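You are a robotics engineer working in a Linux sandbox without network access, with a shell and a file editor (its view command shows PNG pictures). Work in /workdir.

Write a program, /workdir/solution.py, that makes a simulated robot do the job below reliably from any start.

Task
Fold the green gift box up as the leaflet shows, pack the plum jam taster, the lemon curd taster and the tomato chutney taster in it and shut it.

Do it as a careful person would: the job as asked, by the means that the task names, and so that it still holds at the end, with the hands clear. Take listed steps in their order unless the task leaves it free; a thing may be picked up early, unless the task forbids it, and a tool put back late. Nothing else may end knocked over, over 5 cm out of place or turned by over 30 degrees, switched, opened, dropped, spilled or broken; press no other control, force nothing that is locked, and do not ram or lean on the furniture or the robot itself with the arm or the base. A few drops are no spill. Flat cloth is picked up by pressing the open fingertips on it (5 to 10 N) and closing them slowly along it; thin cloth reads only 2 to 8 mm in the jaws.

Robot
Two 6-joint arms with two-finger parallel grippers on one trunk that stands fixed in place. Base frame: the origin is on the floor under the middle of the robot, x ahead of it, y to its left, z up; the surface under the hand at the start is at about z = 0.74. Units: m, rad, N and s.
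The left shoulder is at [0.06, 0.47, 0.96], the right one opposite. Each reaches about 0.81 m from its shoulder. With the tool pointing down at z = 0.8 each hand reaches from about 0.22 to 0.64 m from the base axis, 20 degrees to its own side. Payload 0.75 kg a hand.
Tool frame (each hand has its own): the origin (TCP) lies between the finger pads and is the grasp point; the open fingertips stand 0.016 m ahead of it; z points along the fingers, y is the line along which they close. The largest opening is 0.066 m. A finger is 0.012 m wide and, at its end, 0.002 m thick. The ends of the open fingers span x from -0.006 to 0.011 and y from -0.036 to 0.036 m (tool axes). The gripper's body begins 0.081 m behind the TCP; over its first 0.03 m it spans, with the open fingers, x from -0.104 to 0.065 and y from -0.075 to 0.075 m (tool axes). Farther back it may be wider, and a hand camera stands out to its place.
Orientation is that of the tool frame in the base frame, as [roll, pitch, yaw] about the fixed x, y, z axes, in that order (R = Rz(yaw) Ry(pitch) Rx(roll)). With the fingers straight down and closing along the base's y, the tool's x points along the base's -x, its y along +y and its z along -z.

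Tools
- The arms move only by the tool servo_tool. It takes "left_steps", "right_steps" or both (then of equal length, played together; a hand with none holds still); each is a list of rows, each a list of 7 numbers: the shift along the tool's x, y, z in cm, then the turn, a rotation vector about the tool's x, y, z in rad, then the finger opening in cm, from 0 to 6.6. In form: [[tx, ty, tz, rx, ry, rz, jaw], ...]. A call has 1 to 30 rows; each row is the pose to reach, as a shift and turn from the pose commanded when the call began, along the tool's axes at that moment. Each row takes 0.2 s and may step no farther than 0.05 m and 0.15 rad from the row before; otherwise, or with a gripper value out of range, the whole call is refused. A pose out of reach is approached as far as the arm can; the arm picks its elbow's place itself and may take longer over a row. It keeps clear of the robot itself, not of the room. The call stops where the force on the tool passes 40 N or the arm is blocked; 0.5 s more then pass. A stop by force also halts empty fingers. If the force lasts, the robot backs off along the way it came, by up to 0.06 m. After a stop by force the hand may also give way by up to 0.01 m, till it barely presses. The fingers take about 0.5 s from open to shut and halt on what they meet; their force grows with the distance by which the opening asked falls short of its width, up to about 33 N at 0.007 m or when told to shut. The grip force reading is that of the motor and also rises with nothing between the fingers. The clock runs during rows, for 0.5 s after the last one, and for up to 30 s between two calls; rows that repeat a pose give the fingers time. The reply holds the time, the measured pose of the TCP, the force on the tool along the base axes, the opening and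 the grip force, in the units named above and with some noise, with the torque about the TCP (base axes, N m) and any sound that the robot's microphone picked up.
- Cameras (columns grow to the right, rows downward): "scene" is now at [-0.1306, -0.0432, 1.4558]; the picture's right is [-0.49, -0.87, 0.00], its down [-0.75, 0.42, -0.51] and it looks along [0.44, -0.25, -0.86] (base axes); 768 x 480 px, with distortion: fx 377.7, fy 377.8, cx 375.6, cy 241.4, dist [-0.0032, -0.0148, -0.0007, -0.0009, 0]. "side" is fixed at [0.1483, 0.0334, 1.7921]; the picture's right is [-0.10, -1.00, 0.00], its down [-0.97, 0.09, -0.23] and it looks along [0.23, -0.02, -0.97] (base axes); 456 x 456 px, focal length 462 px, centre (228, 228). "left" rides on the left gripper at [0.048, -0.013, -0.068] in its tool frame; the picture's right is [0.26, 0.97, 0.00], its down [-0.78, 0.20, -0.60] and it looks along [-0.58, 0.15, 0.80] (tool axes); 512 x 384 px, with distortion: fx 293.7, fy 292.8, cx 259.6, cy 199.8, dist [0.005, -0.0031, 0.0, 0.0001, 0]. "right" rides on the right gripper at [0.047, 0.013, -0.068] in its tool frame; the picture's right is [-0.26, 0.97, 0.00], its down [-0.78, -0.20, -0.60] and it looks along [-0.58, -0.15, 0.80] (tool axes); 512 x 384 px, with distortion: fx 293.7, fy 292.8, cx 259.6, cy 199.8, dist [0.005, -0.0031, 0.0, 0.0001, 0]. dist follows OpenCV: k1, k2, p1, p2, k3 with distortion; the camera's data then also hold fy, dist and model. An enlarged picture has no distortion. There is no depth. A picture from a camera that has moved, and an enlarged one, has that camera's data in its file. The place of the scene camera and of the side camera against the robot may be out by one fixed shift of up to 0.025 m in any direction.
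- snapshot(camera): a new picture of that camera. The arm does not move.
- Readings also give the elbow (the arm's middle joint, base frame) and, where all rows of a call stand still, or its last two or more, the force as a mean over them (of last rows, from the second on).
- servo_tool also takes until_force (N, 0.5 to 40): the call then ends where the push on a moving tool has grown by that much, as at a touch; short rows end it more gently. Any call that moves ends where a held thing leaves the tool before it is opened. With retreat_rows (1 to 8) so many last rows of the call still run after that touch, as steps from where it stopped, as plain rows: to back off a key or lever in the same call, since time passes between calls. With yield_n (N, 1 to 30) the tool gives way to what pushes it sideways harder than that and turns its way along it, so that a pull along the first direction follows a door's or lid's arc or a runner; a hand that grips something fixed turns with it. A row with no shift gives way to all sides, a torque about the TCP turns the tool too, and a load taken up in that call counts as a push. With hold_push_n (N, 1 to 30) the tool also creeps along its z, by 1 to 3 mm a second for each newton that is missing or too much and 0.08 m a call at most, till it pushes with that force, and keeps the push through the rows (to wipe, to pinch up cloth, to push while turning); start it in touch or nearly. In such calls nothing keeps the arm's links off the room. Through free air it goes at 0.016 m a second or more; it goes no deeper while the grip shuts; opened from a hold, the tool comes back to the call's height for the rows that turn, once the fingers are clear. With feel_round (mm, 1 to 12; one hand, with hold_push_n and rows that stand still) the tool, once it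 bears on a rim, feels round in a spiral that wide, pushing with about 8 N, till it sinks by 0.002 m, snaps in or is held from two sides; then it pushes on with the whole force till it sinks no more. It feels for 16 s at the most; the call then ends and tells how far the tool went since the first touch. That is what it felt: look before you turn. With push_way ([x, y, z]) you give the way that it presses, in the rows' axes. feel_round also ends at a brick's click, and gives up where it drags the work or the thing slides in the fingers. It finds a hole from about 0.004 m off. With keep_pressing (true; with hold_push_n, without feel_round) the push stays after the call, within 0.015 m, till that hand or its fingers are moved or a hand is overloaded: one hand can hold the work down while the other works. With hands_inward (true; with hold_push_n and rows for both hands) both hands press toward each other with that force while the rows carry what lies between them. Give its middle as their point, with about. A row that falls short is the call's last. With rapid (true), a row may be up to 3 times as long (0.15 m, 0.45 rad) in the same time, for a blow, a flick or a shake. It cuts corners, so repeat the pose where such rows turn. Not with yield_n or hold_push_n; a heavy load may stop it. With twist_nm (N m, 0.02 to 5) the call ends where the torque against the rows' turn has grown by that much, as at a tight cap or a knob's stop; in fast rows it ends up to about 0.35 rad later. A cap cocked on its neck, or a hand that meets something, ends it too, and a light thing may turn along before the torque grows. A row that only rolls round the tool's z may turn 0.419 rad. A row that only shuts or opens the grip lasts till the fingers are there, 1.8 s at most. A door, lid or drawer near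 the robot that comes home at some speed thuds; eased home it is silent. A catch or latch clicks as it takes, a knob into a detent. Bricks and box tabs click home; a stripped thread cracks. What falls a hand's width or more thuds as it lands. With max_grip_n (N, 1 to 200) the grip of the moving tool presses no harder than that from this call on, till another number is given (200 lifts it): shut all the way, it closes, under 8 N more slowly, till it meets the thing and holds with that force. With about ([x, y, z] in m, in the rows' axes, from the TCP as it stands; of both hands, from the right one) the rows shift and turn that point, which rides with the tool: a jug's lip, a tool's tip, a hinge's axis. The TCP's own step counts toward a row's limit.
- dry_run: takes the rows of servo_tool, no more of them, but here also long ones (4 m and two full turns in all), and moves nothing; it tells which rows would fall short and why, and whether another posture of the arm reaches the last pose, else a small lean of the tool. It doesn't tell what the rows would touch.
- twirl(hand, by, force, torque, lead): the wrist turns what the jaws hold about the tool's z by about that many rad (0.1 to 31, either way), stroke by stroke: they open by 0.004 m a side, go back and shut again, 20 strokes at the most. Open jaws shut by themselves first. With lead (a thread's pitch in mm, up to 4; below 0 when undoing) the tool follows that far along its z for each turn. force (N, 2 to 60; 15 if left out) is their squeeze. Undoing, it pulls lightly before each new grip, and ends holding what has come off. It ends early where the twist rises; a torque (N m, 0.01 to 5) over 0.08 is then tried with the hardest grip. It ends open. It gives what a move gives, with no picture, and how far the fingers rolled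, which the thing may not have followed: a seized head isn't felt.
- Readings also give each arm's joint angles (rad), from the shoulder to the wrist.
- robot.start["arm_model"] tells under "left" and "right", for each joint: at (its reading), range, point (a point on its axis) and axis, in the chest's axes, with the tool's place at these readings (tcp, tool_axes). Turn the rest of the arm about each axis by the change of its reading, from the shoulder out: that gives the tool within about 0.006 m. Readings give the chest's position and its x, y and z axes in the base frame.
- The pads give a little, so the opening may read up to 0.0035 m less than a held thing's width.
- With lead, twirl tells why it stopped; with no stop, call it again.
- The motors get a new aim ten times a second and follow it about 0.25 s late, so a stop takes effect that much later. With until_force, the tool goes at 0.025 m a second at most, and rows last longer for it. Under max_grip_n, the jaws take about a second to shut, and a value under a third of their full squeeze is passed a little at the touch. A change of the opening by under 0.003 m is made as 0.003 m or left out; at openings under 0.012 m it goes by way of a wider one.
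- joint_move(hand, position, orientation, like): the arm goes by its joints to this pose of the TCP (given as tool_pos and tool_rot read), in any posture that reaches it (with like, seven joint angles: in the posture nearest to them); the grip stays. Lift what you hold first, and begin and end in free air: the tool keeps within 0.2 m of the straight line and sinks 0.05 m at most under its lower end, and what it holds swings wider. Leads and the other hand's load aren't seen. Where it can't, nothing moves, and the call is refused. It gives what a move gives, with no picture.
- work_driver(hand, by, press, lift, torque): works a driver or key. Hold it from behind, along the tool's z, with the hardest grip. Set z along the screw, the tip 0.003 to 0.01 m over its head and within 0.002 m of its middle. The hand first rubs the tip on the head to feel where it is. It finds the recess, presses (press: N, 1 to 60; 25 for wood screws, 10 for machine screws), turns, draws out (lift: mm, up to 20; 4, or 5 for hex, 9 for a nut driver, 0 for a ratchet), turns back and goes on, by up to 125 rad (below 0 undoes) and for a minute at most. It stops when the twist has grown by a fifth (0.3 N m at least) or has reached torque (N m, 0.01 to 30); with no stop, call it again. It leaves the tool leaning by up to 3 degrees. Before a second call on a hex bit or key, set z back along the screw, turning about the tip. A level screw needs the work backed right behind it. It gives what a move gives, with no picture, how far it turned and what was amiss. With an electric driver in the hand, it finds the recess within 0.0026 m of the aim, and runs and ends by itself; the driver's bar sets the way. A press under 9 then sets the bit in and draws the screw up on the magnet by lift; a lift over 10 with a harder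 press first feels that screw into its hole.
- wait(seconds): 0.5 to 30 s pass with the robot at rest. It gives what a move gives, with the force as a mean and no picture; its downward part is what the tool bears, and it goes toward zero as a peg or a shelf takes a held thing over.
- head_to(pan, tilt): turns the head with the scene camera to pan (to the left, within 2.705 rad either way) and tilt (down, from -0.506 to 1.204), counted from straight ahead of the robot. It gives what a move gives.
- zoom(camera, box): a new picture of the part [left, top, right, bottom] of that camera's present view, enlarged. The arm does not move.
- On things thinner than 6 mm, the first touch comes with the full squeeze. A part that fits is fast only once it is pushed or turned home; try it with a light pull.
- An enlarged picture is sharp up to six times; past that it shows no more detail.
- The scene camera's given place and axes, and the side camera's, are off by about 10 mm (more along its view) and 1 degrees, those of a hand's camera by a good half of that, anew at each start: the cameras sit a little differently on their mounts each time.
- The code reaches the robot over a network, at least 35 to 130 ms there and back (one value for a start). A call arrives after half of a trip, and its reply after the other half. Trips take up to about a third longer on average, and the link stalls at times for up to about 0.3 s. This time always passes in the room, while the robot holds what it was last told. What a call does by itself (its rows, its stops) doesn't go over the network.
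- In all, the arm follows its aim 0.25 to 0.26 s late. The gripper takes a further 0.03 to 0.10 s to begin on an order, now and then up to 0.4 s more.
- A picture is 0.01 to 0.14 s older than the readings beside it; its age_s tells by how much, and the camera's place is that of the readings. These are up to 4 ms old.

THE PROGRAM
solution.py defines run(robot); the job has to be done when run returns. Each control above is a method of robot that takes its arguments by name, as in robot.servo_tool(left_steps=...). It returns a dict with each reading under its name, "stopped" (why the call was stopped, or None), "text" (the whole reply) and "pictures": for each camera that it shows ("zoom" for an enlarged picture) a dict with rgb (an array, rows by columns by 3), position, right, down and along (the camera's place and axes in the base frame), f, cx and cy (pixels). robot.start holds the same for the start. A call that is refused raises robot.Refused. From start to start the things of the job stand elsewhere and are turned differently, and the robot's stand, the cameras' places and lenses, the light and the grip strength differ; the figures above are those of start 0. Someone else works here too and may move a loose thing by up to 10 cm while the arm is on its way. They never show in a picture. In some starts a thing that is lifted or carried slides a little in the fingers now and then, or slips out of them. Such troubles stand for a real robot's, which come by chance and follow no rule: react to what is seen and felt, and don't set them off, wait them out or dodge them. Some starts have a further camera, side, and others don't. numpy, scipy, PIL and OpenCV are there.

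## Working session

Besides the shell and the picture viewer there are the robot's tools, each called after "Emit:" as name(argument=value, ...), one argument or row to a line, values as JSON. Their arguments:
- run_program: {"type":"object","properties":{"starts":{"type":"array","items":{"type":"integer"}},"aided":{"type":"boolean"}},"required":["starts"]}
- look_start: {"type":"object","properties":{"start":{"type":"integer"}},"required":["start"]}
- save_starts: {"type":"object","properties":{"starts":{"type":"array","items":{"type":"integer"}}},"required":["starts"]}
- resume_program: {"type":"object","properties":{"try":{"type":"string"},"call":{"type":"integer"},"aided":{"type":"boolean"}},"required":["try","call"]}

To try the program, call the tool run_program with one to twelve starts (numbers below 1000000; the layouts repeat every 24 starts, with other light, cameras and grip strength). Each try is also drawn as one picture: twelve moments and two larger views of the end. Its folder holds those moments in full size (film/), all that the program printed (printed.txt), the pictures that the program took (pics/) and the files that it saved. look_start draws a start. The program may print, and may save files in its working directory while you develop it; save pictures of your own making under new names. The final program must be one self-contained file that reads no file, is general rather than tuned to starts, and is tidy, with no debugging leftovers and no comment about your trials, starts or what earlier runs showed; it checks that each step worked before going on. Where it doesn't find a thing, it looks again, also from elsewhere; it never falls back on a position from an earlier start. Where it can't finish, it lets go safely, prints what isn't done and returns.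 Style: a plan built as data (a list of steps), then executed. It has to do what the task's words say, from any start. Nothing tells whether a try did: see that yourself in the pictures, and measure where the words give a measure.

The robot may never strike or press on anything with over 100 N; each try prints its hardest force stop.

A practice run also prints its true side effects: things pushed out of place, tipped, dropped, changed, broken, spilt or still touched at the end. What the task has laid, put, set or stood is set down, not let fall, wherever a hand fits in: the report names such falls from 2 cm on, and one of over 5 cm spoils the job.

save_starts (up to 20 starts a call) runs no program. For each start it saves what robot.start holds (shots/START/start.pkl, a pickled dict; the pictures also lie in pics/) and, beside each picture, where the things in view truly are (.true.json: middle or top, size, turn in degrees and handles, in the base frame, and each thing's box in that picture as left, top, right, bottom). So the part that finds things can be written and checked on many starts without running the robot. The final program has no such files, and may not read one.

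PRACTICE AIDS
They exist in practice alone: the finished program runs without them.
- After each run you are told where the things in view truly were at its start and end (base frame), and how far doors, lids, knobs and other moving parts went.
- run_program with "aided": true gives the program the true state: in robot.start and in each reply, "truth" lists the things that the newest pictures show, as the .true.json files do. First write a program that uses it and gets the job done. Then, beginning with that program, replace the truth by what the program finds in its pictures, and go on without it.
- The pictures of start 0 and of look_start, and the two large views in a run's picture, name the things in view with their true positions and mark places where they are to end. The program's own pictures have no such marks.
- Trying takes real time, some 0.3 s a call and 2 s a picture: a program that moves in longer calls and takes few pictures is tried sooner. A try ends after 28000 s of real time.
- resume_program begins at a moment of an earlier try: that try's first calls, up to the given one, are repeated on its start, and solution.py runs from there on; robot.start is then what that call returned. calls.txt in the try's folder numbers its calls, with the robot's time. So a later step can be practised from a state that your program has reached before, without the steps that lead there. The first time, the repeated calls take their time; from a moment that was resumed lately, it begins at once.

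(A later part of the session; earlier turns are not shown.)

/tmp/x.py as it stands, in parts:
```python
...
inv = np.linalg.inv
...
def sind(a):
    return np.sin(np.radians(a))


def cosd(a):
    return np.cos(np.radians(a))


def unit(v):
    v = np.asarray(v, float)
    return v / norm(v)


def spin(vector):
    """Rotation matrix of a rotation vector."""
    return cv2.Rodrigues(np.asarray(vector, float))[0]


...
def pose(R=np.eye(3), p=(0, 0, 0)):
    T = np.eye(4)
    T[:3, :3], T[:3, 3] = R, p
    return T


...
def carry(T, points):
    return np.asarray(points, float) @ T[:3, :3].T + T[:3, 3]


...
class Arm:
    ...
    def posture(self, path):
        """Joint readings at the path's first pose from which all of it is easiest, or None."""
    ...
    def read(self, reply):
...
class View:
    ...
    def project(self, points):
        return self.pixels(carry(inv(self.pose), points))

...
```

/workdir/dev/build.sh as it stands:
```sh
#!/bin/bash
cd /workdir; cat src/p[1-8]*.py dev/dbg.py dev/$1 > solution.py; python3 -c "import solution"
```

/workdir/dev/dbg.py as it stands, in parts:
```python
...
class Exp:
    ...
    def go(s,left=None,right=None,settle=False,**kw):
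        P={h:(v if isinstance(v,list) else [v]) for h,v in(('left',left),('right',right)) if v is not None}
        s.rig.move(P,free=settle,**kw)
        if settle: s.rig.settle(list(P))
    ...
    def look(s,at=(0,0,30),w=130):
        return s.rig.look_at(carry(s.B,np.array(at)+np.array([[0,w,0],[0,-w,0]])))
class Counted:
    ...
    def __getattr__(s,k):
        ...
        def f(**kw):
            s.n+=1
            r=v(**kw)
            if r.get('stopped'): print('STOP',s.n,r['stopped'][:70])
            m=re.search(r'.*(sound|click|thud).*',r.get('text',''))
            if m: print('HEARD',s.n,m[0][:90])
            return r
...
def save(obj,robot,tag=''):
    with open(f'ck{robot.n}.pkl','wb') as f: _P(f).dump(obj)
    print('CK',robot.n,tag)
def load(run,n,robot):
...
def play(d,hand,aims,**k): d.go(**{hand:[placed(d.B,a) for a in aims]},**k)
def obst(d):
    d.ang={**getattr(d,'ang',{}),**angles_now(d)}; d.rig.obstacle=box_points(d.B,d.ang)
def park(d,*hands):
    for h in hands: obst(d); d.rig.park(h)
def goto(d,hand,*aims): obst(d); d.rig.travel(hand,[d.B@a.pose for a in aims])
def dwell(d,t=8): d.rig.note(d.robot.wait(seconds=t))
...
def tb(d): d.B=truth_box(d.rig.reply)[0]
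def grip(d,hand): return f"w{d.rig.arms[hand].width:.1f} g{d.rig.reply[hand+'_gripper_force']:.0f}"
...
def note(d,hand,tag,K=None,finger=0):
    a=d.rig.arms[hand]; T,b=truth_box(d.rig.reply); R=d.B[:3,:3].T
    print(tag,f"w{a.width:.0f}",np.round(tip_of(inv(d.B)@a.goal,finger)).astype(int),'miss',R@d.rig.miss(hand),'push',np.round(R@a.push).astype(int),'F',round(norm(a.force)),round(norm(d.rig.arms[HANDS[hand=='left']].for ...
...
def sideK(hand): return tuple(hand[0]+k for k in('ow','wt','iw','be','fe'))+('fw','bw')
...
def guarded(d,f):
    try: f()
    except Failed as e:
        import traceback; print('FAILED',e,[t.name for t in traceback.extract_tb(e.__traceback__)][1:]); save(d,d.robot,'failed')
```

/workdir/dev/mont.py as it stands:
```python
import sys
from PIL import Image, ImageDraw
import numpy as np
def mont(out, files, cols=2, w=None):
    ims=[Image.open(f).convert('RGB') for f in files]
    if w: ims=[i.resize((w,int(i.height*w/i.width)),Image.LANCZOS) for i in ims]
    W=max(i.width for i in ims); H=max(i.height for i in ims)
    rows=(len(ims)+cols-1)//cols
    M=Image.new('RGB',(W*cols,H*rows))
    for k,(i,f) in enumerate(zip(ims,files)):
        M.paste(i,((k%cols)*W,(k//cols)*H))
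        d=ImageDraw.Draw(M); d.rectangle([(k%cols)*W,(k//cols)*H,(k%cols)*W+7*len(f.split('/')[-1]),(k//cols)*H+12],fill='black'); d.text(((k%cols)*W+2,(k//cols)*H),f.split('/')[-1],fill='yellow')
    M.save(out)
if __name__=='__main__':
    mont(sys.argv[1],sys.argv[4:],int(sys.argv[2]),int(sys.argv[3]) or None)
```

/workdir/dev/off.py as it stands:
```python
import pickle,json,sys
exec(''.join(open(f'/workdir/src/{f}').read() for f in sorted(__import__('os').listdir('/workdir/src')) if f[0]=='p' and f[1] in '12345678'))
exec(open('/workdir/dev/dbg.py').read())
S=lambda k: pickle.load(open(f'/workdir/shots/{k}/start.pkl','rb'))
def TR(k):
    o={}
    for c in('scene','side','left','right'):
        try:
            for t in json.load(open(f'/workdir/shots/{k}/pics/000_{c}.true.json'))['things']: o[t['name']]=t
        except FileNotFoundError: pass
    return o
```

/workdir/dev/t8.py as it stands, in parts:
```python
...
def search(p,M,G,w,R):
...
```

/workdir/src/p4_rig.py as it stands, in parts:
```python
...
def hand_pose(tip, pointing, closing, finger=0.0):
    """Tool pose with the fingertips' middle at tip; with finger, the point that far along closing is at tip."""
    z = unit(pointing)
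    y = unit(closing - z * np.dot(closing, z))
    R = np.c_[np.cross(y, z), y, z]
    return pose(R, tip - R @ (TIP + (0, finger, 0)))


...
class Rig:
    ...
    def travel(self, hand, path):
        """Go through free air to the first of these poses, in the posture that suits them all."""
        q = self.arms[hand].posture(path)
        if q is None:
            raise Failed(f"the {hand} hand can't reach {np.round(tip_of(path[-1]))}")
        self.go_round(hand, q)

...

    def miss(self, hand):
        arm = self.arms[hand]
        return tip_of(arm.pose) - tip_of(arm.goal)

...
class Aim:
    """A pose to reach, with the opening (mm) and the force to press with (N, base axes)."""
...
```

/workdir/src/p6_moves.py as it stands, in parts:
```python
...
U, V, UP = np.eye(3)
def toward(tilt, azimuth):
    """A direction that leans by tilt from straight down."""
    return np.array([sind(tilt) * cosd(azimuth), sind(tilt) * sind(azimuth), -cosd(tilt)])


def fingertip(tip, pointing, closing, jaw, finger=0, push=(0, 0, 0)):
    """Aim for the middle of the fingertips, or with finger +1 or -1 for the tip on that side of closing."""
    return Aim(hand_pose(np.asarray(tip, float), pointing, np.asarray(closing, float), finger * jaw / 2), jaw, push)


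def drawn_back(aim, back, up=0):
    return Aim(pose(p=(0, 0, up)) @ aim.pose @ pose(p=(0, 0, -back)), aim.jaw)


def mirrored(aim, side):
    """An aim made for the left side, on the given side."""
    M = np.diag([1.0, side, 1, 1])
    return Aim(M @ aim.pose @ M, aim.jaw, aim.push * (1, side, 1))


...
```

```bash
cd /workdir; ls runs/074_start0/pics/*.png | tail -1 | xargs -I{} cp {} /tmp/a.png
```

```text
(no output)
```

View /tmp/a.png

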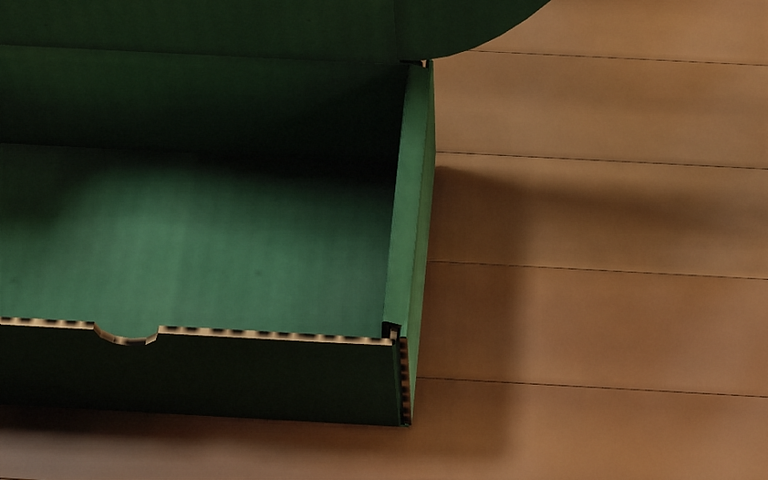

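```bash
cd /workdir; cat > dev/e46.py <<'EOF'
def run(robot):
    d,robot=load('073_start0',469,robot); hand='right'; tb(d)
    n=lambda t: note(d,hand,t+' '+grip(d,hand),sideK(hand))
    A=lambda z,w,f=0: mirrored(fingertip((5,90,z),U*sind(33)-UP*cosd(33),V,w,0,-f*UP),-1)
    play(d,hand,[drawn_back(A(16,28),75)],settle=True); play(d,hand,[A(16,28)],pace=12,settle=True); n('in')
    for w in(14,10,7,4,0):
        play(d,hand,[A(16,w)]*2); n(f'w{w}')
        if 'sound' in d.rig.reply['text'] or 'click' in d.rig.reply['text']: print(d.rig.reply['text'][:200])
    play(d,hand,[A(16,0,8)]*2); n('down')
    play(d,hand,[A(16,28)]*2); n('open')
    play(d,hand,[drawn_back(A(16,28),80)],pace=12); n('out'); save(d,robot,'clicked?')
EOF
dev/build.sh e46.py
```

```text
(no output)
```

Emit:
resume_program(
  try="073_start0",
  call=469,
  aided=true,
)

```text
start 0: the program ran to its end; ended at 742 s after 14 calls; force stops 0; side effects: gift lid is still touched; picture: runs/075_start0/film.png
truly, at the start (base frame, m): green gift box middle [0.322, 0.047, 0.741], turned -105.0 degrees; plum jam taster middle [0.404, -0.336, 0.764], turned 13.0 degrees; green gift box inside top [0.326, 0.046, 0.743], turned -105.0 degrees; lemon curd taster middle [0.39, -0.274, 0.764], turned 13.0 degrees; tomato chutney taster middle [0.376, -0.213, 0.764], turned 13.0 degrees; green gift box back wall middle [0.408, 0.024, 0.741], turned to -0.0 degrees (shut 90.0, open 0.0); green gift box right back ear middle [0.377, -0.087, 0.741], turned to 0.0 degrees (shut 90.0, open 0.0); green gift box right outer wall middle [0.29, -0.075, 0.741], turned to -0.0 degrees (shut 90.0, open 0.0); taster tray middle [0.39, -0.274, 0.746], turned 13.0 degrees; green gift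 box right wall top middle [0.281, -0.11, 0.741], turned to 0.0 degrees (shut 90.0, open 0.0); green gift box front wall middle [0.236, 0.069, 0.741], turned to 0.0 degrees (shut 90.0, open 0.0); green gift box lid middle [0.493, 0.002, 0.741], turned to -0.0 degrees (shut 90.0, open 0.0); green gift box right front ear middle [0.208, -0.042, 0.741], turned to -0.0 degrees (shut 90.0, open 0.0); green gift box right lid wing middle [0.466, -0.1, 0.741], turned to 0.0 degrees (shut 90.0, open 0.0); green gift box right inner wall middle [0.272, -0.144, 0.741], turned to 0.0 degrees (shut 90.0, open 0.0); green gift box left back ear middle [0.436, 0.136, 0.741], turned to 0.0 degrees (shut 90.0, open 0.0)
truly, at the end (base frame, m): green gift box middle [0.337, 0.124, 0.741], turned -90.0 degrees; plum jam taster middle [0.404, -0.336, 0.764], turned 13.0 degrees; green gift box inside top [0.341, 0.124, 0.743], turned -90.0 degrees; lemon curd taster middle [0.39, -0.274, 0.764], turned 13.0 degrees; tomato chutney taster middle [0.376, -0.213, 0.764], turned 13.0 degrees; green gift box left lid wing middle [0.39, 0.23, 0.862], turned to 0.1 degrees (shut 90.0, open 0.0); green gift box right wall top middle [0.337, 0.034, 0.808], turned to 69.4 degrees (shut 90.0, open 0.0); green gift box right front ear middle [0.304, 0.034, 0.774], turned to 89.5 degrees (shut 90.0, open 0.0); green gift box left back ear middle [0.368, 0.216, 0.773], turned to 83.9 degrees (shut 90.0, open 0.0); green gift box right inner wall middle [0.337, 0.037, 0.777], turned to 109.3 degrees (shut 90.0, open 0.0); green gift box right outer wall middle [0.337, 0.03, 0.774], turned to 89.9 degrees (shut 90.0, open 0.0); green gift box lid middle [0.391, 0.124, 0.861], turned to 3.5 degrees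 (shut 90.0, open 0.0); green gift box right back ear middle [0.368, 0.034, 0.773], turned to 89.5 degrees (shut 90.0, open 0.0); green gift box right lid wing middle [0.39, 0.018, 0.862], turned to 1.3 degrees (shut 90.0, open 0.0); green gift box back wall middle [0.393, 0.124, 0.774], turned to 89.7 degrees (shut 90.0, open 0.0); green gift box left front ear middle [0.303, 0.212, 0.774], turned to 93.6 degrees (shut 90.0, open 0.0)
truly, parts that move: green gift box back wall turns from 90 (shut) to 0 (open) degrees: -0 at the start, -0 to 89.7 on the way, 89.7 at the end; green gift box right back ear turns from 90 (shut) to 0 (open) degrees: 0 at the start, 0 to 89.7 on the way, 89.5 at the end; green gift box right outer wall turns from 90 (shut) to 0 (open) degrees: -0 at the start, -0 to 90.2 on the way, 89.9 at the end; green gift box right wall top turns from 90 (shut) to 0 (open) degrees: 0 at the start, 0 to 70.6 on the way, 69.4 at the end; green gift box front wall turns from 90 (shut) to 0 (open) degrees: 0 at the start, 0 to 87.2 on the way, 86.8 at the end; green gift box lid turns from 90 (shut) to 0 (open) degrees: -0 at the start, -0 to 3.7 on the way, 3.5 at the end; green gift box right front ear turns from 90 (shut) to 0 (open) degrees: -0 at the start, -0 to 89.7 on the way, 89.5 at the end; green gift box right lid wing turns from 90 (shut) to 0 (open) degrees: 0 at the start, 0 to 1.3 on the way, 1.3 at the end
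in w28.5 g0 w28 [  5 -90  16] miss [-0.2 -0.3  0.2] push [0 0 0] F 2 12 box [0 0 1] 0 0 bw=89.5 fw=86.9 rbe=89.5 rfe=89.5 riw=109.0 row=89.9 rwt=69.5
w14 w14.5 g0 w14 [  5 -90  16] miss [0.5 1.3 1.6] push [0 0 0] F 3 12 box [0 0 1] 0 0 bw=89.5 fw=86.9 rbe=89.5 rfe=89.5 riw=109.0 row=89.9 rwt=69.5
w10 w8.8 g11 w9 [  5 -90  16] miss [0.5 1.5 2.2] push [0 0 0] F 4 12 box [0 0 2] 0 0 bw=89.5 fw=86.8 rbe=89.6 rfe=89.6 riw=110.3 row=90.0 rwt=69.7
w7 w9.0 g6 w9 [  5 -90  16] miss [1.2 1.6 3.7] push [0 0 0] F 3 12 box [0 0 2] 0 0 bw=89.6 fw=86.8 rbe=89.7 rfe=89.7 riw=109.7 row=90.2 rwt=70.3
w4 w8.5 g21 w8 [  5 -90  16] miss [1.2 1.6 3.7] push [0 0 0] F 2 12 box [0 0 2] 0 0 bw=89.6 fw=86.8 rbe=89.6 rfe=89.6 riw=109.6 row=90.0 rwt=70.5
w0 w8.5 g21 w8 [  5 -90  16] miss [1.7 1.4 3.9] push [0 0 0] F 2 12 box [0 0 2] 0 0 bw=89.6 fw=86.8 rbe=89.6 rfe=89.6 riw=109.6 row=90.0 rwt=70.5
down w8.5 g22 w8 [  5 -90  16] miss [1.2 1.7 3.5] push [ 0  0 -8] F 9 12 box [0 0 1] 0 0 bw=89.7 fw=86.8 rbe=89.6 rfe=89.6 riw=109.5 row=90.0 rwt=70.6
open w27.5 g0 w28 [  5 -90  16] miss [3.4 0.2 4.5] push [0 0 0] F 3 11 box [0 0 2] 0 0 bw=89.6 fw=86.8 rbe=89.5 rfe=89.5 riw=109.4 row=89.9 rwt=69.4
out w27.5 g0 w28 [-39 -90  83] miss [ 0.  -0.2 -0.5] push [0 0 0] F 5 13 box [0 0 1] 0 0 bw=89.7 rbe=89.5 rfe=89.5 riw=109.3 row=89.9 rwt=69.4
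CK 483 clicked?
```

```bash
cd /workdir; ls runs/073_start0/*.pkl runs/0[3-5]*/snap*.pkl 2>/dev/null | head -30; cat > dev/t23.py <<'EOF'
exec(open('/workdir/dev/off.py').read())
import glob
class V2(View):
    def __init__(s,o):
        s.rgb=o['rgb']; s.pose=o['pose']; s.focal=o['focal']; s.centre=o['centre']; s.dist=None
o=pickle.load(open(glob.glob('/workdir/runs/073_start0/snap*_D.pkl')[0],'rb')); v=V2(o)
u,w=np.meshgrid(np.arange(70,-70,-0.2),np.arange(240,70,-0.2),indexing='ij')
px=v.project(carry(o['B'],np.stack([u,w,0*u+3],-1))).astype(np.float32)
img=cv2.remap(o['rgb'],px[...,0],px[...,1],cv2.INTER_CUBIC)
for t in (80,85,90,93.2,158.3,165.1,226.7,230): 
    x=int((240-t)*5); cv2.line(img,(x,0),(x,60),(255,0,0),1); cv2.line(img,(x,300),(x,400),(255,0,0),1)
cv2.imwrite('/tmp/a.png',img[...,::-1])
EOF
python3 dev/t23.py
```

```text
runs/055_start0/snap162_front.pkl
runs/055_start0/snap196_lfe.pkl
runs/055_start0/snap227_lbe.pkl
runs/058_start0/snap162_front.pkl
runs/058_start0/snap188_lfe.pkl
runs/058_start0/snap226_lbe.pkl
runs/058_start0/snap243_C.pkl
runs/058_start0/snap274_rfe.pkl
runs/058_start0/snap312_rbe.pkl
runs/058_start0/snap345_side1.pkl
runs/058_start0/snap361_D.pkl
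runs/073_start0/ck274.pkl
runs/073_start0/ck410.pkl
runs/073_start0/ck423.pkl
runs/073_start0/ck438.pkl
runs/073_start0/ck469.pkl
runs/073_start0/snap258_lears.pkl
runs/073_start0/snap423_D.pkl
```

View /tmp/a.png

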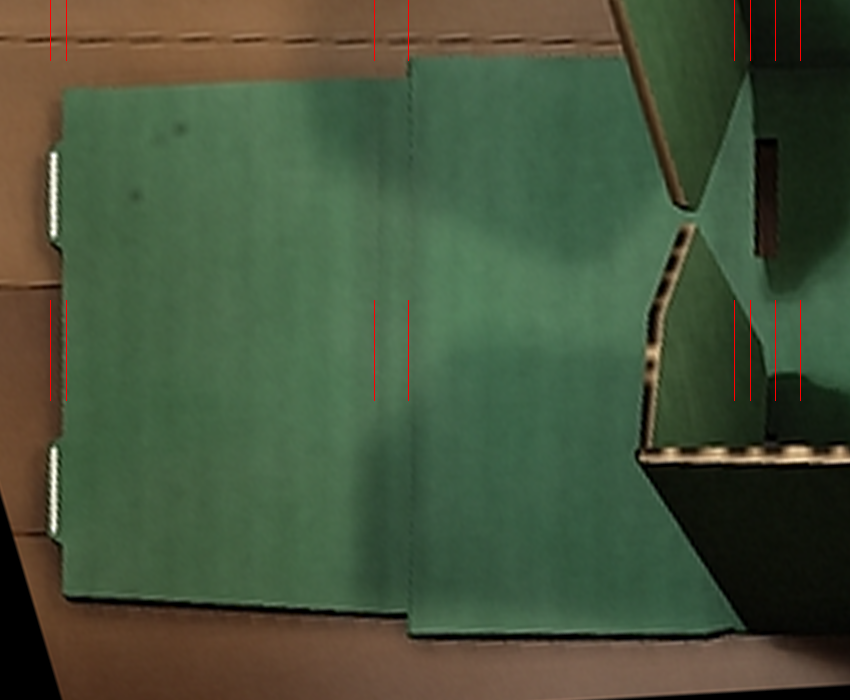

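```bash
cd /workdir; cat >> dev/dbg.py <<'EOF'
def hand_zoom(d,hand,pts):
    v=d.rig.look(hand); px=v.project(carry(d.B,np.array(pts,float))); lo,hi=px.min(0),px.max(0); m=(lo+hi)/2; h=max((hi-lo)[0]/512,(hi-lo)[1]/384,1/6)*np.array([256,192])
    m=np.clip(m,h,np.array([512,384])-h)
    return d.robot.zoom(camera=hand,box=[float(x) for x in(*(m-h),*(m+h))])
def peer(d,hand,eye,at,up=UP):
    z=unit(np.array(at,float)-eye); x=unit(np.cross(z,up)); C=d.B@pose(np.c_[x,np.cross(z,x),z],eye)
    for flip in(0,np.pi):
        T=C@pose(spin([0,0,flip]))@inv(d.rig.arms[hand].mount)
        if d.rig.arms[hand].posture([T]) is not None: break
    obst(d); d.rig.travel(hand,[T]); d.go(**{hand:[Aim(T,66)]})
EOF
cat > dev/e46.py <<'EOF'
def run(robot):
    d,robot=load('075_start0',483,robot); tb(d); park(d,'right'); A=at_lid_foot
    play(d,'left',[A(89,0)]+[A(89,44)]*3+[A(88,44,-70),drawn_back(A(88,44,-70),0,80)],pace=15); note(d,'left','off',sideK('right')); tb(d); save(d,robot,'free')
    T=d.B@hand_pose(np.array([-5,20,80.]),toward(30,-90),U)
    for s in(1,-1):
        T=d.B@hand_pose(np.array([-5,30,85.]),toward(12,-90),s*U)
        if (T@d.rig.arms['left'].mount)[1,2]<-0.5: break
    obst(d); d.rig.travel('left',[pose(p=(0,0,60))@T,T]); d.go(left=[Aim(T,66)])
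    hand_zoom(d,'left',[(-50,-86,0),(50,-86,30)]); hand_zoom(d,'left',[(15,-86,0),(45,-86,8)])
EOF
dev/build.sh e46.py
```

```text
(no output)
```

Emit:
resume_program(
  try="075_start0",
  call=483,
  aided=true,
)

```text
start 0: the program ran to its end; ended at 758 s after 11 calls; force stops 0; side effects: none; picture: runs/076_start0/film.png
truly, at the start (base frame, m): green gift box middle [0.322, 0.047, 0.741], turned -105.0 degrees; plum jam taster middle [0.404, -0.336, 0.764], turned 13.0 degrees; green gift box inside top [0.326, 0.046, 0.743], turned -105.0 degrees; lemon curd taster middle [0.39, -0.274, 0.764], turned 13.0 degrees; tomato chutney taster middle [0.376, -0.213, 0.764], turned 13.0 degrees; green gift box back wall middle [0.408, 0.024, 0.741], turned to -0.0 degrees (shut 90.0, open 0.0); green gift box right back ear middle [0.377, -0.087, 0.741], turned to 0.0 degrees (shut 90.0, open 0.0); green gift box right outer wall middle [0.29, -0.075, 0.741], turned to -0.0 degrees (shut 90.0, open 0.0); taster tray middle [0.39, -0.274, 0.746], turned 13.0 degrees; green gift box right wall top middle [0.281, -0.11, 0.741], turned to 0.0 degrees (shut 90.0, open 0.0); green gift box front wall middle [0.236, 0.069, 0.741], turned to 0.0 degrees (shut 90.0, open 0.0); green gift box lid middle [0.493, 0.002, 0.741], turned to -0.0 degrees (shut 90.0, open 0.0); green gift box right front ear middle [0.208, -0.042, 0.741], turned to -0.0 degrees (shut 90.0, open 0.0); green gift box right lid wing middle [0.466, -0.1, 0.741], turned to 0.0 degrees (shut 90.0, open 0.0); green gift box right inner wall middle [0.272, -0.144, 0.741], turned to 0.0 degrees (shut 90.0, open 0.0); green gift box left back ear middle [0.436, 0.136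, 0.741], turned to 0.0 degrees (shut 90.0, open 0.0)
truly, at the end (base frame, m): green gift box middle [0.338, 0.123, 0.741], turned -89.0 degrees; plum jam taster middle [0.404, -0.336, 0.764], turned 13.0 degrees; green gift box inside top [0.342, 0.123, 0.743], turned -89.0 degrees; lemon curd taster middle [0.39, -0.274, 0.764], turned 13.0 degrees; tomato chutney taster middle [0.376, -0.213, 0.764], turned 13.0 degrees; green gift box lid middle [0.405, 0.124, 0.861], turned to -0.3 degrees (shut 90.0, open 0.0); green gift box front wall middle [0.28, 0.122, 0.774], turned to 86.8 degrees (shut 90.0, open 0.0); green gift box left front ear middle [0.304, 0.211, 0.774], turned to 93.6 degrees (shut 90.0, open 0.0); green gift box back wall middle [0.397, 0.124, 0.774], turned to 85.4 degrees (shut 90.0, open 0.0); green gift box left back ear middle [0.371, 0.216, 0.775], turned to 83.9 degrees (shut 90.0, open 0.0); green gift box left lid wing middle [0.403, 0.23, 0.861], turned to 0.1 degrees (shut 90.0, open 0.0); green gift box right wall top middle [0.34, 0.033, 0.808], turned to 69.5 degrees (shut 90.0, open 0.0); green gift box right inner wall middle [0.34, 0.037, 0.777], turned to 109.1 degrees (shut 90.0, open 0.0); green gift box tuck flap middle [0.412, 0.124, 0.944], turned to -0.0 degrees (shut 90.0, open 0.0); green gift box right front ear middle [0.307, 0.033, 0.774], turned to 89.5 degrees (shut 90.0, open 0.0); green gift box right outer wall middle [0.34, 0.03, 0.774], turned to 89.9 degrees (shut 90.0, open 0.0)
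truly, parts that move: green gift box back wall turns from 90 (shut) to 0 (open) degrees: -0 at the start, -0 to 89.7 on the way, 85.4 at the end; green gift box right back ear turns from 90 (shut) to 0 (open) degrees: 0 at the start, 0 to 89.7 on the way, 89.5 at the end; green gift box right outer wall turns from 90 (shut) to 0 (open) degrees: -0 at the start, -0 to 90.2 on the way, 89.9 at the end; green gift box right wall top turns from 90 (shut) to 0 (open) degrees: 0 at the start, 0 to 70.6 on the way, 69.5 at the end; green gift box front wall turns from 90 (shut) to 0 (open) degrees: 0 at the start, 0 to 87.2 on the way, 86.8 at the end; green gift box lid turns from 90 (shut) to 0 (open) degrees: -0 at the start, -0.3 to 3.7 on the way, -0.3 at the end; green gift box right front ear turns from 90 (shut) to 0 (open) degrees: -0 at the start, -0 to 89.7 on the way, 89.5 at the end; green gift box right lid wing turns from 90 (shut) to 0 (open) degrees: 0 at the start, 0 to 1.3 on the way, 1.3 at the end
off w44 [ 60 152 168] miss [3.2 1.8 1.3] push [0 0 0] F 3 2 box [ 1 -1  1] 1 0 bw=89.5 fw=86.8
CK 486 free
```

```bash
cd /workdir; python3 dev/mont.py /tmp/m.png 2 640 $(ls runs/076_start0/pics/*zoom.png | tail -2)
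```

```text
(no output)
```

View /tmp/m.png

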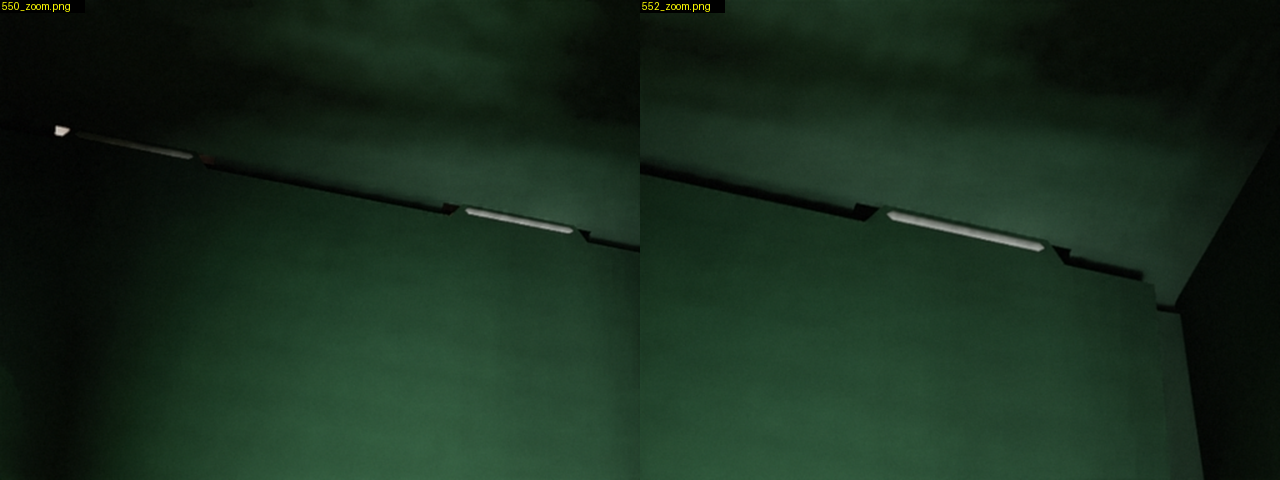

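```bash
cd /workdir; cat > dev/e46.py <<'EOF'
def run(robot):
    d,robot=load('076_start0',486,robot); guarded(d,lambda: go(d,robot))
def go(d,robot):
    tb(d); park(d,'left'); hand='right'; K=('row','rwt','riw')
    n=lambda t: note(d,hand,t+' '+grip(d,hand),K)
    A=lambda u,v,h,f=0,H=0: mirrored(fingertip((u,v,69+h),U*sind(22)-UP*cosd(22),-V,0,0,-f*UP+H*V),-1)
    for u,v,H in((25,87.5,0),(-30,87.5,4)):
        goto(d,hand,drawn_back(A(u,v,4),20,50),A(u,v,0)); play(d,hand,[A(u,v,10)],settle=True); play(d,hand,[A(u,v,2)],pace=3)
        for f in(8,16,24,29):
            play(d,hand,[A(u,v,0,f,H)],pace=3); n(f'f{f}')
        dwell(d,3); n('dwelt')
        play(d,hand,[A(u,v,20),drawn_back(A(u,v,20),20,50)]); n('out')
EOF
dev/build.sh e46.py
```

```text
(no output)
```

Emit:
resume_program(
  try="076_start0",
  call=486,
  aided=true,
)

```text
start 0: the program ran to its end; ended at 789 s after 26 calls; force stops 0; side effects: none; picture: runs/077_start0/film.png
truly, at the start (base frame, m): green gift box middle [0.322, 0.047, 0.741], turned -105.0 degrees; plum jam taster middle [0.404, -0.336, 0.764], turned 13.0 degrees; green gift box inside top [0.326, 0.046, 0.743], turned -105.0 degrees; lemon curd taster middle [0.39, -0.274, 0.764], turned 13.0 degrees; tomato chutney taster middle [0.376, -0.213, 0.764], turned 13.0 degrees; green gift box back wall middle [0.408, 0.024, 0.741], turned to -0.0 degrees (shut 90.0, open 0.0); green gift box right back ear middle [0.377, -0.087, 0.741], turned to 0.0 degrees (shut 90.0, open 0.0); green gift box right outer wall middle [0.29, -0.075, 0.741], turned to -0.0 degrees (shut 90.0, open 0.0); taster tray middle [0.39, -0.274, 0.746], turned 13.0 degrees; green gift box right wall top middle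 [0.281, -0.11, 0.741], turned to 0.0 degrees (shut 90.0, open 0.0); green gift box front wall middle [0.236, 0.069, 0.741], turned to 0.0 degrees (shut 90.0, open 0.0); green gift box lid middle [0.493, 0.002, 0.741], turned to -0.0 degrees (shut 90.0, open 0.0); green gift box right front ear middle [0.208, -0.042, 0.741], turned to -0.0 degrees (shut 90.0, open 0.0); green gift box right lid wing middle [0.466, -0.1, 0.741], turned to 0.0 degrees (shut 90.0, open 0.0); green gift box right inner wall middle [0.272, -0.144, 0.741], turned to 0.0 degrees (shut 90.0, open 0.0); green gift box left back ear middle [0.436, 0.136, 0.741], turned to 0.0 degrees (shut 90.0, open 0.0)
truly, at the end (base frame, m): green gift box middle [0.319, 0.065, 0.741], turned -89.0 degrees; plum jam taster middle [0.404, -0.336, 0.764], turned 13.0 degrees; green gift box inside top [0.323, 0.065, 0.743], turned -89.0 degrees; lemon curd taster middle [0.39, -0.274, 0.764], turned 13.0 degrees; tomato chutney taster middle [0.376, -0.213, 0.764], turned 13.0 degrees; green gift box right inner wall middle [0.321, -0.036, 0.808], turned to 59.8 degrees (shut 90.0, open 0.0); green gift box lid middle [0.408, 0.067, 0.857], turned to -0.0 degrees (shut 90.0, open 0.0); green gift box tuck flap middle [0.431, 0.068, 0.937], turned to -0.0 degrees (shut 90.0, open 0.0); green gift box front wall middle [0.258, 0.064, 0.773], turned to 82.2 degrees (shut 90.0, open 0.0); green gift box right lid wing middle [0.41, -0.039, 0.857], turned to 1.3 degrees (shut 90.0, open 0.0); green gift box right front ear middle [0.285, -0.026, 0.776], turned to 88.5 degrees (shut 90.0, open 0.0); green gift box right wall top middle [0.322, -0.067, 0.796], turned to 52.5 degrees (shut 90.0, open 0.0); green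 gift box right back ear middle [0.362, -0.026, 0.778], turned to 85.3 degrees (shut 90.0, open 0.0); green gift box back wall middle [0.384, 0.067, 0.773], turned to 74.2 degrees (shut 90.0, open 0.0); green gift box right outer wall middle [0.321, -0.048, 0.767], turned to 51.8 degrees (shut 90.0, open 0.0); green gift box left front ear middle [0.281, 0.153, 0.776], turned to 93.4 degrees (shut 90.0, open 0.0)
truly, parts that move: green gift box back wall turns from 90 (shut) to 0 (open) degrees: -0 at the start, -0 to 89.7 on the way, 74.2 at the end; green gift box right back ear turns from 90 (shut) to 0 (open) degrees: 0 at the start, 0 to 89.5 on the way, 85.3 at the end; green gift box right outer wall turns from 90 (shut) to 0 (open) degrees: -0 at the start, -0 to 89.9 on the way, 51.8 at the end; green gift box right wall top turns from 90 (shut) to 0 (open) degrees: 0 at the start, 0 to 69.7 on the way, 52.5 at the end; green gift box front wall turns from 90 (shut) to 0 (open) degrees: 0 at the start, 0 to 86.8 on the way, 82.2 at the end; green gift box lid turns from 90 (shut) to 0 (open) degrees: -0 at the start, -0 to 3.5 on the way, -0 at the end; green gift box right front ear turns from 90 (shut) to 0 (open) degrees: -0 at the start, -0 to 89.5 on the way, 88.5 at the end; green gift box right lid wing turns from 90 (shut) to 0 (open) degrees: 0 at the start, 0 to 1.3 on the way, 1.3 at the end
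f8 w0.0 g26 w0 [ 25 -88  69] miss [0.4 1.9 1.3] push [ 0  0 -8] F 9 1 box [ 0 -1  1] 0 0 riw=109.1 row=89.9 rwt=69.4
f16 w0.0 g25 w0 [ 25 -88  69] miss [0.1 1.7 1.3] push [  0   0 -16] F 16 1 box [ 0 -1  2] 0 0 riw=109.1 row=89.9 rwt=69.5
f24 w0.0 g26 w0 [ 25 -88  69] miss [0.  1.5 0.8] push [  0   0 -24] F 27 1 box [ 0 -1  2] 0 0 riw=109.0 row=89.9 rwt=69.6
f29 w0.0 g25 w0 [ 25 -88  69] miss [0.  1.7 1. ] push [  0   0 -29] F 36 1 box [ 0 -1  2] 0 0 riw=108.9 row=89.9 rwt=69.6
dwelt w0.0 g26 w0 [ 25 -88  69] miss [0.1 1.5 0.8] push [  0   0 -29] F 35 1 box [ 0 -1  2] 0 0 riw=108.9 row=89.9 rwt=69.7
out w0.0 g26 w0 [ 18 -88 158] miss [ 1.6 -0.2 -1.1] push [0 0 0] F 2 1 box [-2 -6  1] -2 0 riw=109.0 row=89.9 rwt=69.4
f8 w0.0 g26 w0 [-30 -88  69] miss [  4.3 -11.7 -11.5] push [ 0 -4 -8] F 3 1 box [ -5 -19   2] 2 0 riw=109.0 row=89.9 rwt=69.5
f16 w0.0 g26 w0 [-30 -88  69] miss [ -1.8 -18.8 -23.8] push [  0  -4 -16] F 2 1 box [-10 -28   1] 5 0 riw=109.0 row=89.9 rwt=69.5
f24 w0.0 g26 w0 [-30 -88  69] miss [ -9.3 -25.9 -39.6] push [  0  -4 -24] F 4 2 box [-13 -41   2] 2 0 riw=109.0 row=89.9 rwt=69.4
f29 w0.0 g26 w0 [-30 -88  69] miss [-14.4 -32.8 -51.9] push [  0  -4 -29] F 5 1 box [-23 -52   2] 0 0 riw=108.9 row=89.9 rwt=69.4
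dwelt w0.0 g26 w0 [-30 -88  69] miss [-15.2 -33.1 -52.1] push [  0  -4 -29] F 5 0 box [-23 -53   2] 0 0 riw=108.9 row=89.9 rwt=69.4
out w0.0 g26 w0 [-37 -88 158] miss [1.7 1.7 2.7] push [0 0 0] F 2 1 box [-20 -58   1] 0 0 riw=59.8 row=51.8 rwt=52.5
```

```bash
cd /workdir; python3 - <<'EOF'
p='src/p4_rig.py'; s=open(p).read()
s=s.replace('''    def miss(self, hand):''','''    def limit_grip(self, hand, force):
        """From now on the hand squeezes no harder than this (N)."""
        still = [[0, 0, 0, 0, 0, 0, self.arms[hand].jaw / 10]]
        self.note(self.robot.servo_tool(max_grip_n=force, **{hand + "_steps": still}))

    def miss(self, hand):''')
open(p,'w').write(s)
p='dev/dbg.py'; s=open(p).read()
s=s.replace("""m=re.search(r'.*(sound|click|thud).*',r.get('text',''))
            if m: print('HEARD',s.n,m[0][:90])""","""m=[l for l in r.get('text','').split('\\n') if k in('servo_tool','wait') and not l.startswith(('time','left','right','chest','head pan','stopped'))]
            if m: print('HEARD',s.n,str(m)[:120])""")
open(p,'w').write(s)
EOF
cat > dev/e46.py <<'EOF'
def run(robot):
    d,robot=load('075_start0',483,robot); hand='right'; tb(d)
    n=lambda t: note(d,hand,t+' '+grip(d,hand),('row','rwt','riw'))
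    A=lambda z,w,f=0: mirrored(fingertip((5,90,z),U*sind(33)-UP*cosd(33),V,w,0,-f*UP),-1)
    play(d,hand,[drawn_back(A(36,28),50)],settle=True)
    for g in(4,8,12):
        play(d,hand,[A(36,28)],pace=12,settle=True); d.rig.limit_grip(hand,g)
        play(d,hand,[A(36,0)]*8); n(f'g{g}')
        for z,f in((30,g),(22,2*g),(16,2*g)): play(d,hand,[A(z,0,f)],pace=3); n('down')
        play(d,hand,[A(16,28)]*3); n('open')
    d.rig.limit_grip(hand,200)
    play(d,hand,[drawn_back(A(16,28),80)],pace=12); n('out'); save(d,robot,'clicked?')
EOF
dev/build.sh e46.py
```

```text
(no output)
```

Emit:
resume_program(
  try="075_start0",
  call=483,
  aided=true,
)

```text
start 0: the program ran to its end; ended at 784 s after 36 calls; force stops 0; side effects: gift lid is still touched; picture: runs/078_start0/film.png
truly, at the start (base frame, m): green gift box middle [0.322, 0.047, 0.741], turned -105.0 degrees; plum jam taster middle [0.404, -0.336, 0.764], turned 13.0 degrees; green gift box inside top [0.326, 0.046, 0.743], turned -105.0 degrees; lemon curd taster middle [0.39, -0.274, 0.764], turned 13.0 degrees; tomato chutney taster middle [0.376, -0.213, 0.764], turned 13.0 degrees; green gift box back wall middle [0.408, 0.024, 0.741], turned to -0.0 degrees (shut 90.0, open 0.0); green gift box right back ear middle [0.377, -0.087, 0.741], turned to 0.0 degrees (shut 90.0, open 0.0); green gift box right outer wall middle [0.29, -0.075, 0.741], turned to -0.0 degrees (shut 90.0, open 0.0); taster tray middle [0.39, -0.274, 0.746], turned 13.0 degrees; green gift box right wall top middle [0.281, -0.11, 0.741], turned to 0.0 degrees (shut 90.0, open 0.0); green gift box front wall middle [0.236, 0.069, 0.741], turned to 0.0 degrees (shut 90.0, open 0.0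); green gift box lid middle [0.493, 0.002, 0.741], turned to -0.0 degrees (shut 90.0, open 0.0); green gift box right front ear middle [0.208, -0.042, 0.741], turned to -0.0 degrees (shut 90.0, open 0.0); green gift box right lid wing middle [0.466, -0.1, 0.741], turned to 0.0 degrees (shut 90.0, open 0.0); green gift box right inner wall middle [0.272, -0.144, 0.741], turned to 0.0 degrees (shut 90.0, open 0.0); green gift box left back ear middle [0.436, 0.136, 0.741], turned to 0.0 degrees (shut 90.0, open 0.0)
truly, at the end (base frame, m): green gift box middle [0.335, 0.123, 0.741], turned -90.0 degrees; plum jam taster middle [0.404, -0.336, 0.764], turned 13.0 degrees; green gift box inside top [0.339, 0.123, 0.743], turned -90.0 degrees; lemon curd taster middle [0.39, -0.274, 0.764], turned 13.0 degrees; tomato chutney taster middle [0.376, -0.213, 0.764], turned 13.0 degrees; green gift box left lid wing middle [0.389, 0.229, 0.862], turned to 0.1 degrees (shut 90.0, open 0.0); green gift box right wall top middle [0.335, 0.033, 0.807], turned to 83.1 degrees (shut 90.0, open 0.0); green gift box right front ear middle [0.302, 0.033, 0.774], turned to 89.5 degrees (shut 90.0, open 0.0); green gift box left back ear middle [0.367, 0.215, 0.773], turned to 83.9 degrees (shut 90.0, open 0.0); green gift box right inner wall middle [0.335, 0.036, 0.775], turned to 96.3 degrees (shut 90.0, open 0.0); green gift box right outer wall middle [0.335, 0.029, 0.774], turned to 89.6 degrees (shut 90.0, open 0.0); green gift box lid middle [0.389, 0.123, 0.861], turned to 3.7 degrees (shut 90.0, open 0.0); green gift box right back ear middle [0.366, 0.033, 0.773], turned to 89.5 degrees (shut 90.0, open 0.0); green gift box right lid wing middle [0.388, 0.017, 0.862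], turned to 1.3 degrees (shut 90.0, open 0.0); green gift box back wall middle [0.392, 0.123, 0.774], turned to 89.4 degrees (shut 90.0, open 0.0); green gift box left front ear middle [0.303, 0.211, 0.774], turned to 93.5 degrees (shut 90.0, open 0.0)
truly, parts that move: green gift box back wall turns from 90 (shut) to 0 (open) degrees: -0 at the start, -0 to 89.7 on the way, 89.4 at the end; green gift box right back ear turns from 90 (shut) to 0 (open) degrees: 0 at the start, 0 to 89.8 on the way, 89.5 at the end; green gift box right outer wall turns from 90 (shut) to 0 (open) degrees: -0 at the start, -0 to 90.3 on the way, 89.6 at the end; green gift box right wall top turns from 90 (shut) to 0 (open) degrees: 0 at the start, 0 to 83.1 on the way, 83.1 at the end; green gift box front wall turns from 90 (shut) to 0 (open) degrees: 0 at the start, 0 to 88.1 on the way, 87.9 at the end; green gift box lid turns from 90 (shut) to 0 (open) degrees: -0 at the start, -0 to 4.4 on the way, 3.7 at the end; green gift box right front ear turns from 90 (shut) to 0 (open) degrees: -0 at the start, -0 to 89.9 on the way, 89.5 at the end; green gift box right lid wing turns from 90 (shut) to 0 (open) degrees: 0 at the start, 0 to 1.3 on the way, 1.3 at the end
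g4 w9.0 g6 w9 [  5 -90  36] miss [ 0.9  1.1 -0.8] push [0 0 0] F 3 12 box [-1 -1  1] 0 0 riw=104.1 row=89.8 rwt=76.1
HEARD 494 ['heard: click, click']
down w9.2 g6 w9 [  5 -90  30] miss [1.2 1.7 4.5] push [ 0  0 -4] F 9 12 box [-1 -1  1] 0 0 riw=100.4 row=90.3 rwt=79.9
down w9.5 g3 w10 [  5 -90  22] miss [-0.7  1.1 -0.9] push [ 0  0 -8] F 6 12 box [-1 -1  1] 0 0 riw=100.0 row=89.7 rwt=80.3
down w9.5 g3 w10 [  5 -90  16] miss [-1.4  1.3  0.1] push [ 0  0 -8] F 7 11 box [-1 -1  1] 0 0 riw=99.9 row=89.7 rwt=80.4
open w28.0 g0 w28 [  5 -90  16] miss [ 1.2 -1.6 -3.9] push [0 0 0] F 1 12 box [-1 -1  1] 0 0 riw=98.1 row=89.6 rwt=81.2
g8 w9.0 g11 w9 [  5 -90  36] miss [-0.6  0.9 -0.8] push [0 0 0] F 4 12 box [-1 -1  2] 0 0 riw=98.9 row=89.7 rwt=81.5
down w9.0 g11 w9 [  5 -90  30] miss [-1.   1.4  4.7] push [ 0  0 -8] F 14 12 box [-1 -1  1] 0 0 riw=98.9 row=90.2 rwt=81.5
down w9.5 g13 w10 [  5 -90  22] miss [-1.1  1.1  7.4] push [  0   0 -16] F 19 12 box [-1 -1  1] 0 0 riw=98.9 row=89.7 rwt=81.5
down w9.5 g13 w10 [  5 -90  16] miss [-1.5  1.1  6.7] push [  0   0 -16] F 18 12 box [-1 -1  1] 0 0 riw=98.9 row=89.7 rwt=81.5
open w28.0 g0 w28 [  5 -90  16] miss [-0.1 -3.2 -6.6] push [0 0 0] F 1 12 box [-1 -1  1] 0 0 riw=97.1 row=89.6 rwt=82.2
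g12 w8.8 g13 w9 [  5 -90  36] miss [-1.9  0.5 -2.2] push [0 0 0] F 1 12 box [-2 -1  2] 0 0 riw=97.9 row=89.7 rwt=82.4
down w8.8 g14 w9 [  5 -90  30] miss [-1.7  1.2  3.5] push [  0   0 -12] F 16 11 box [-2 -1  1] 0 0 riw=97.9 row=90.1 rwt=82.4
down w9.5 g17 w10 [  5 -90  22] miss [-4.1  0.9  1.5] push [  0   0 -24] F 24 13 box [-2 -1  1] 0 0 riw=97.7 row=89.7 rwt=82.6
down w9.2 g16 w9 [  5 -90  16] miss [-5.7  0.9 -1.1] push [  0   0 -24] F 22 12 box [-2 -1  1] 0 0 riw=97.7 row=89.7 rwt=82.7
open w28.5 g0 w28 [  5 -90  16] miss [-0.5 -0.8 -4.8] push [0 0 0] F 2 12 box [-2 -1  2] 0 0 riw=96.3 row=89.6 rwt=83.1
out w28.5 g0 w28 [-39 -90  83] miss [-0.1  1.1 -0.2] push [0 0 0] F 5 13 box [-2 -1  1] 0 0 riw=96.3 row=89.6 rwt=83.1
CK 519 clicked?
```

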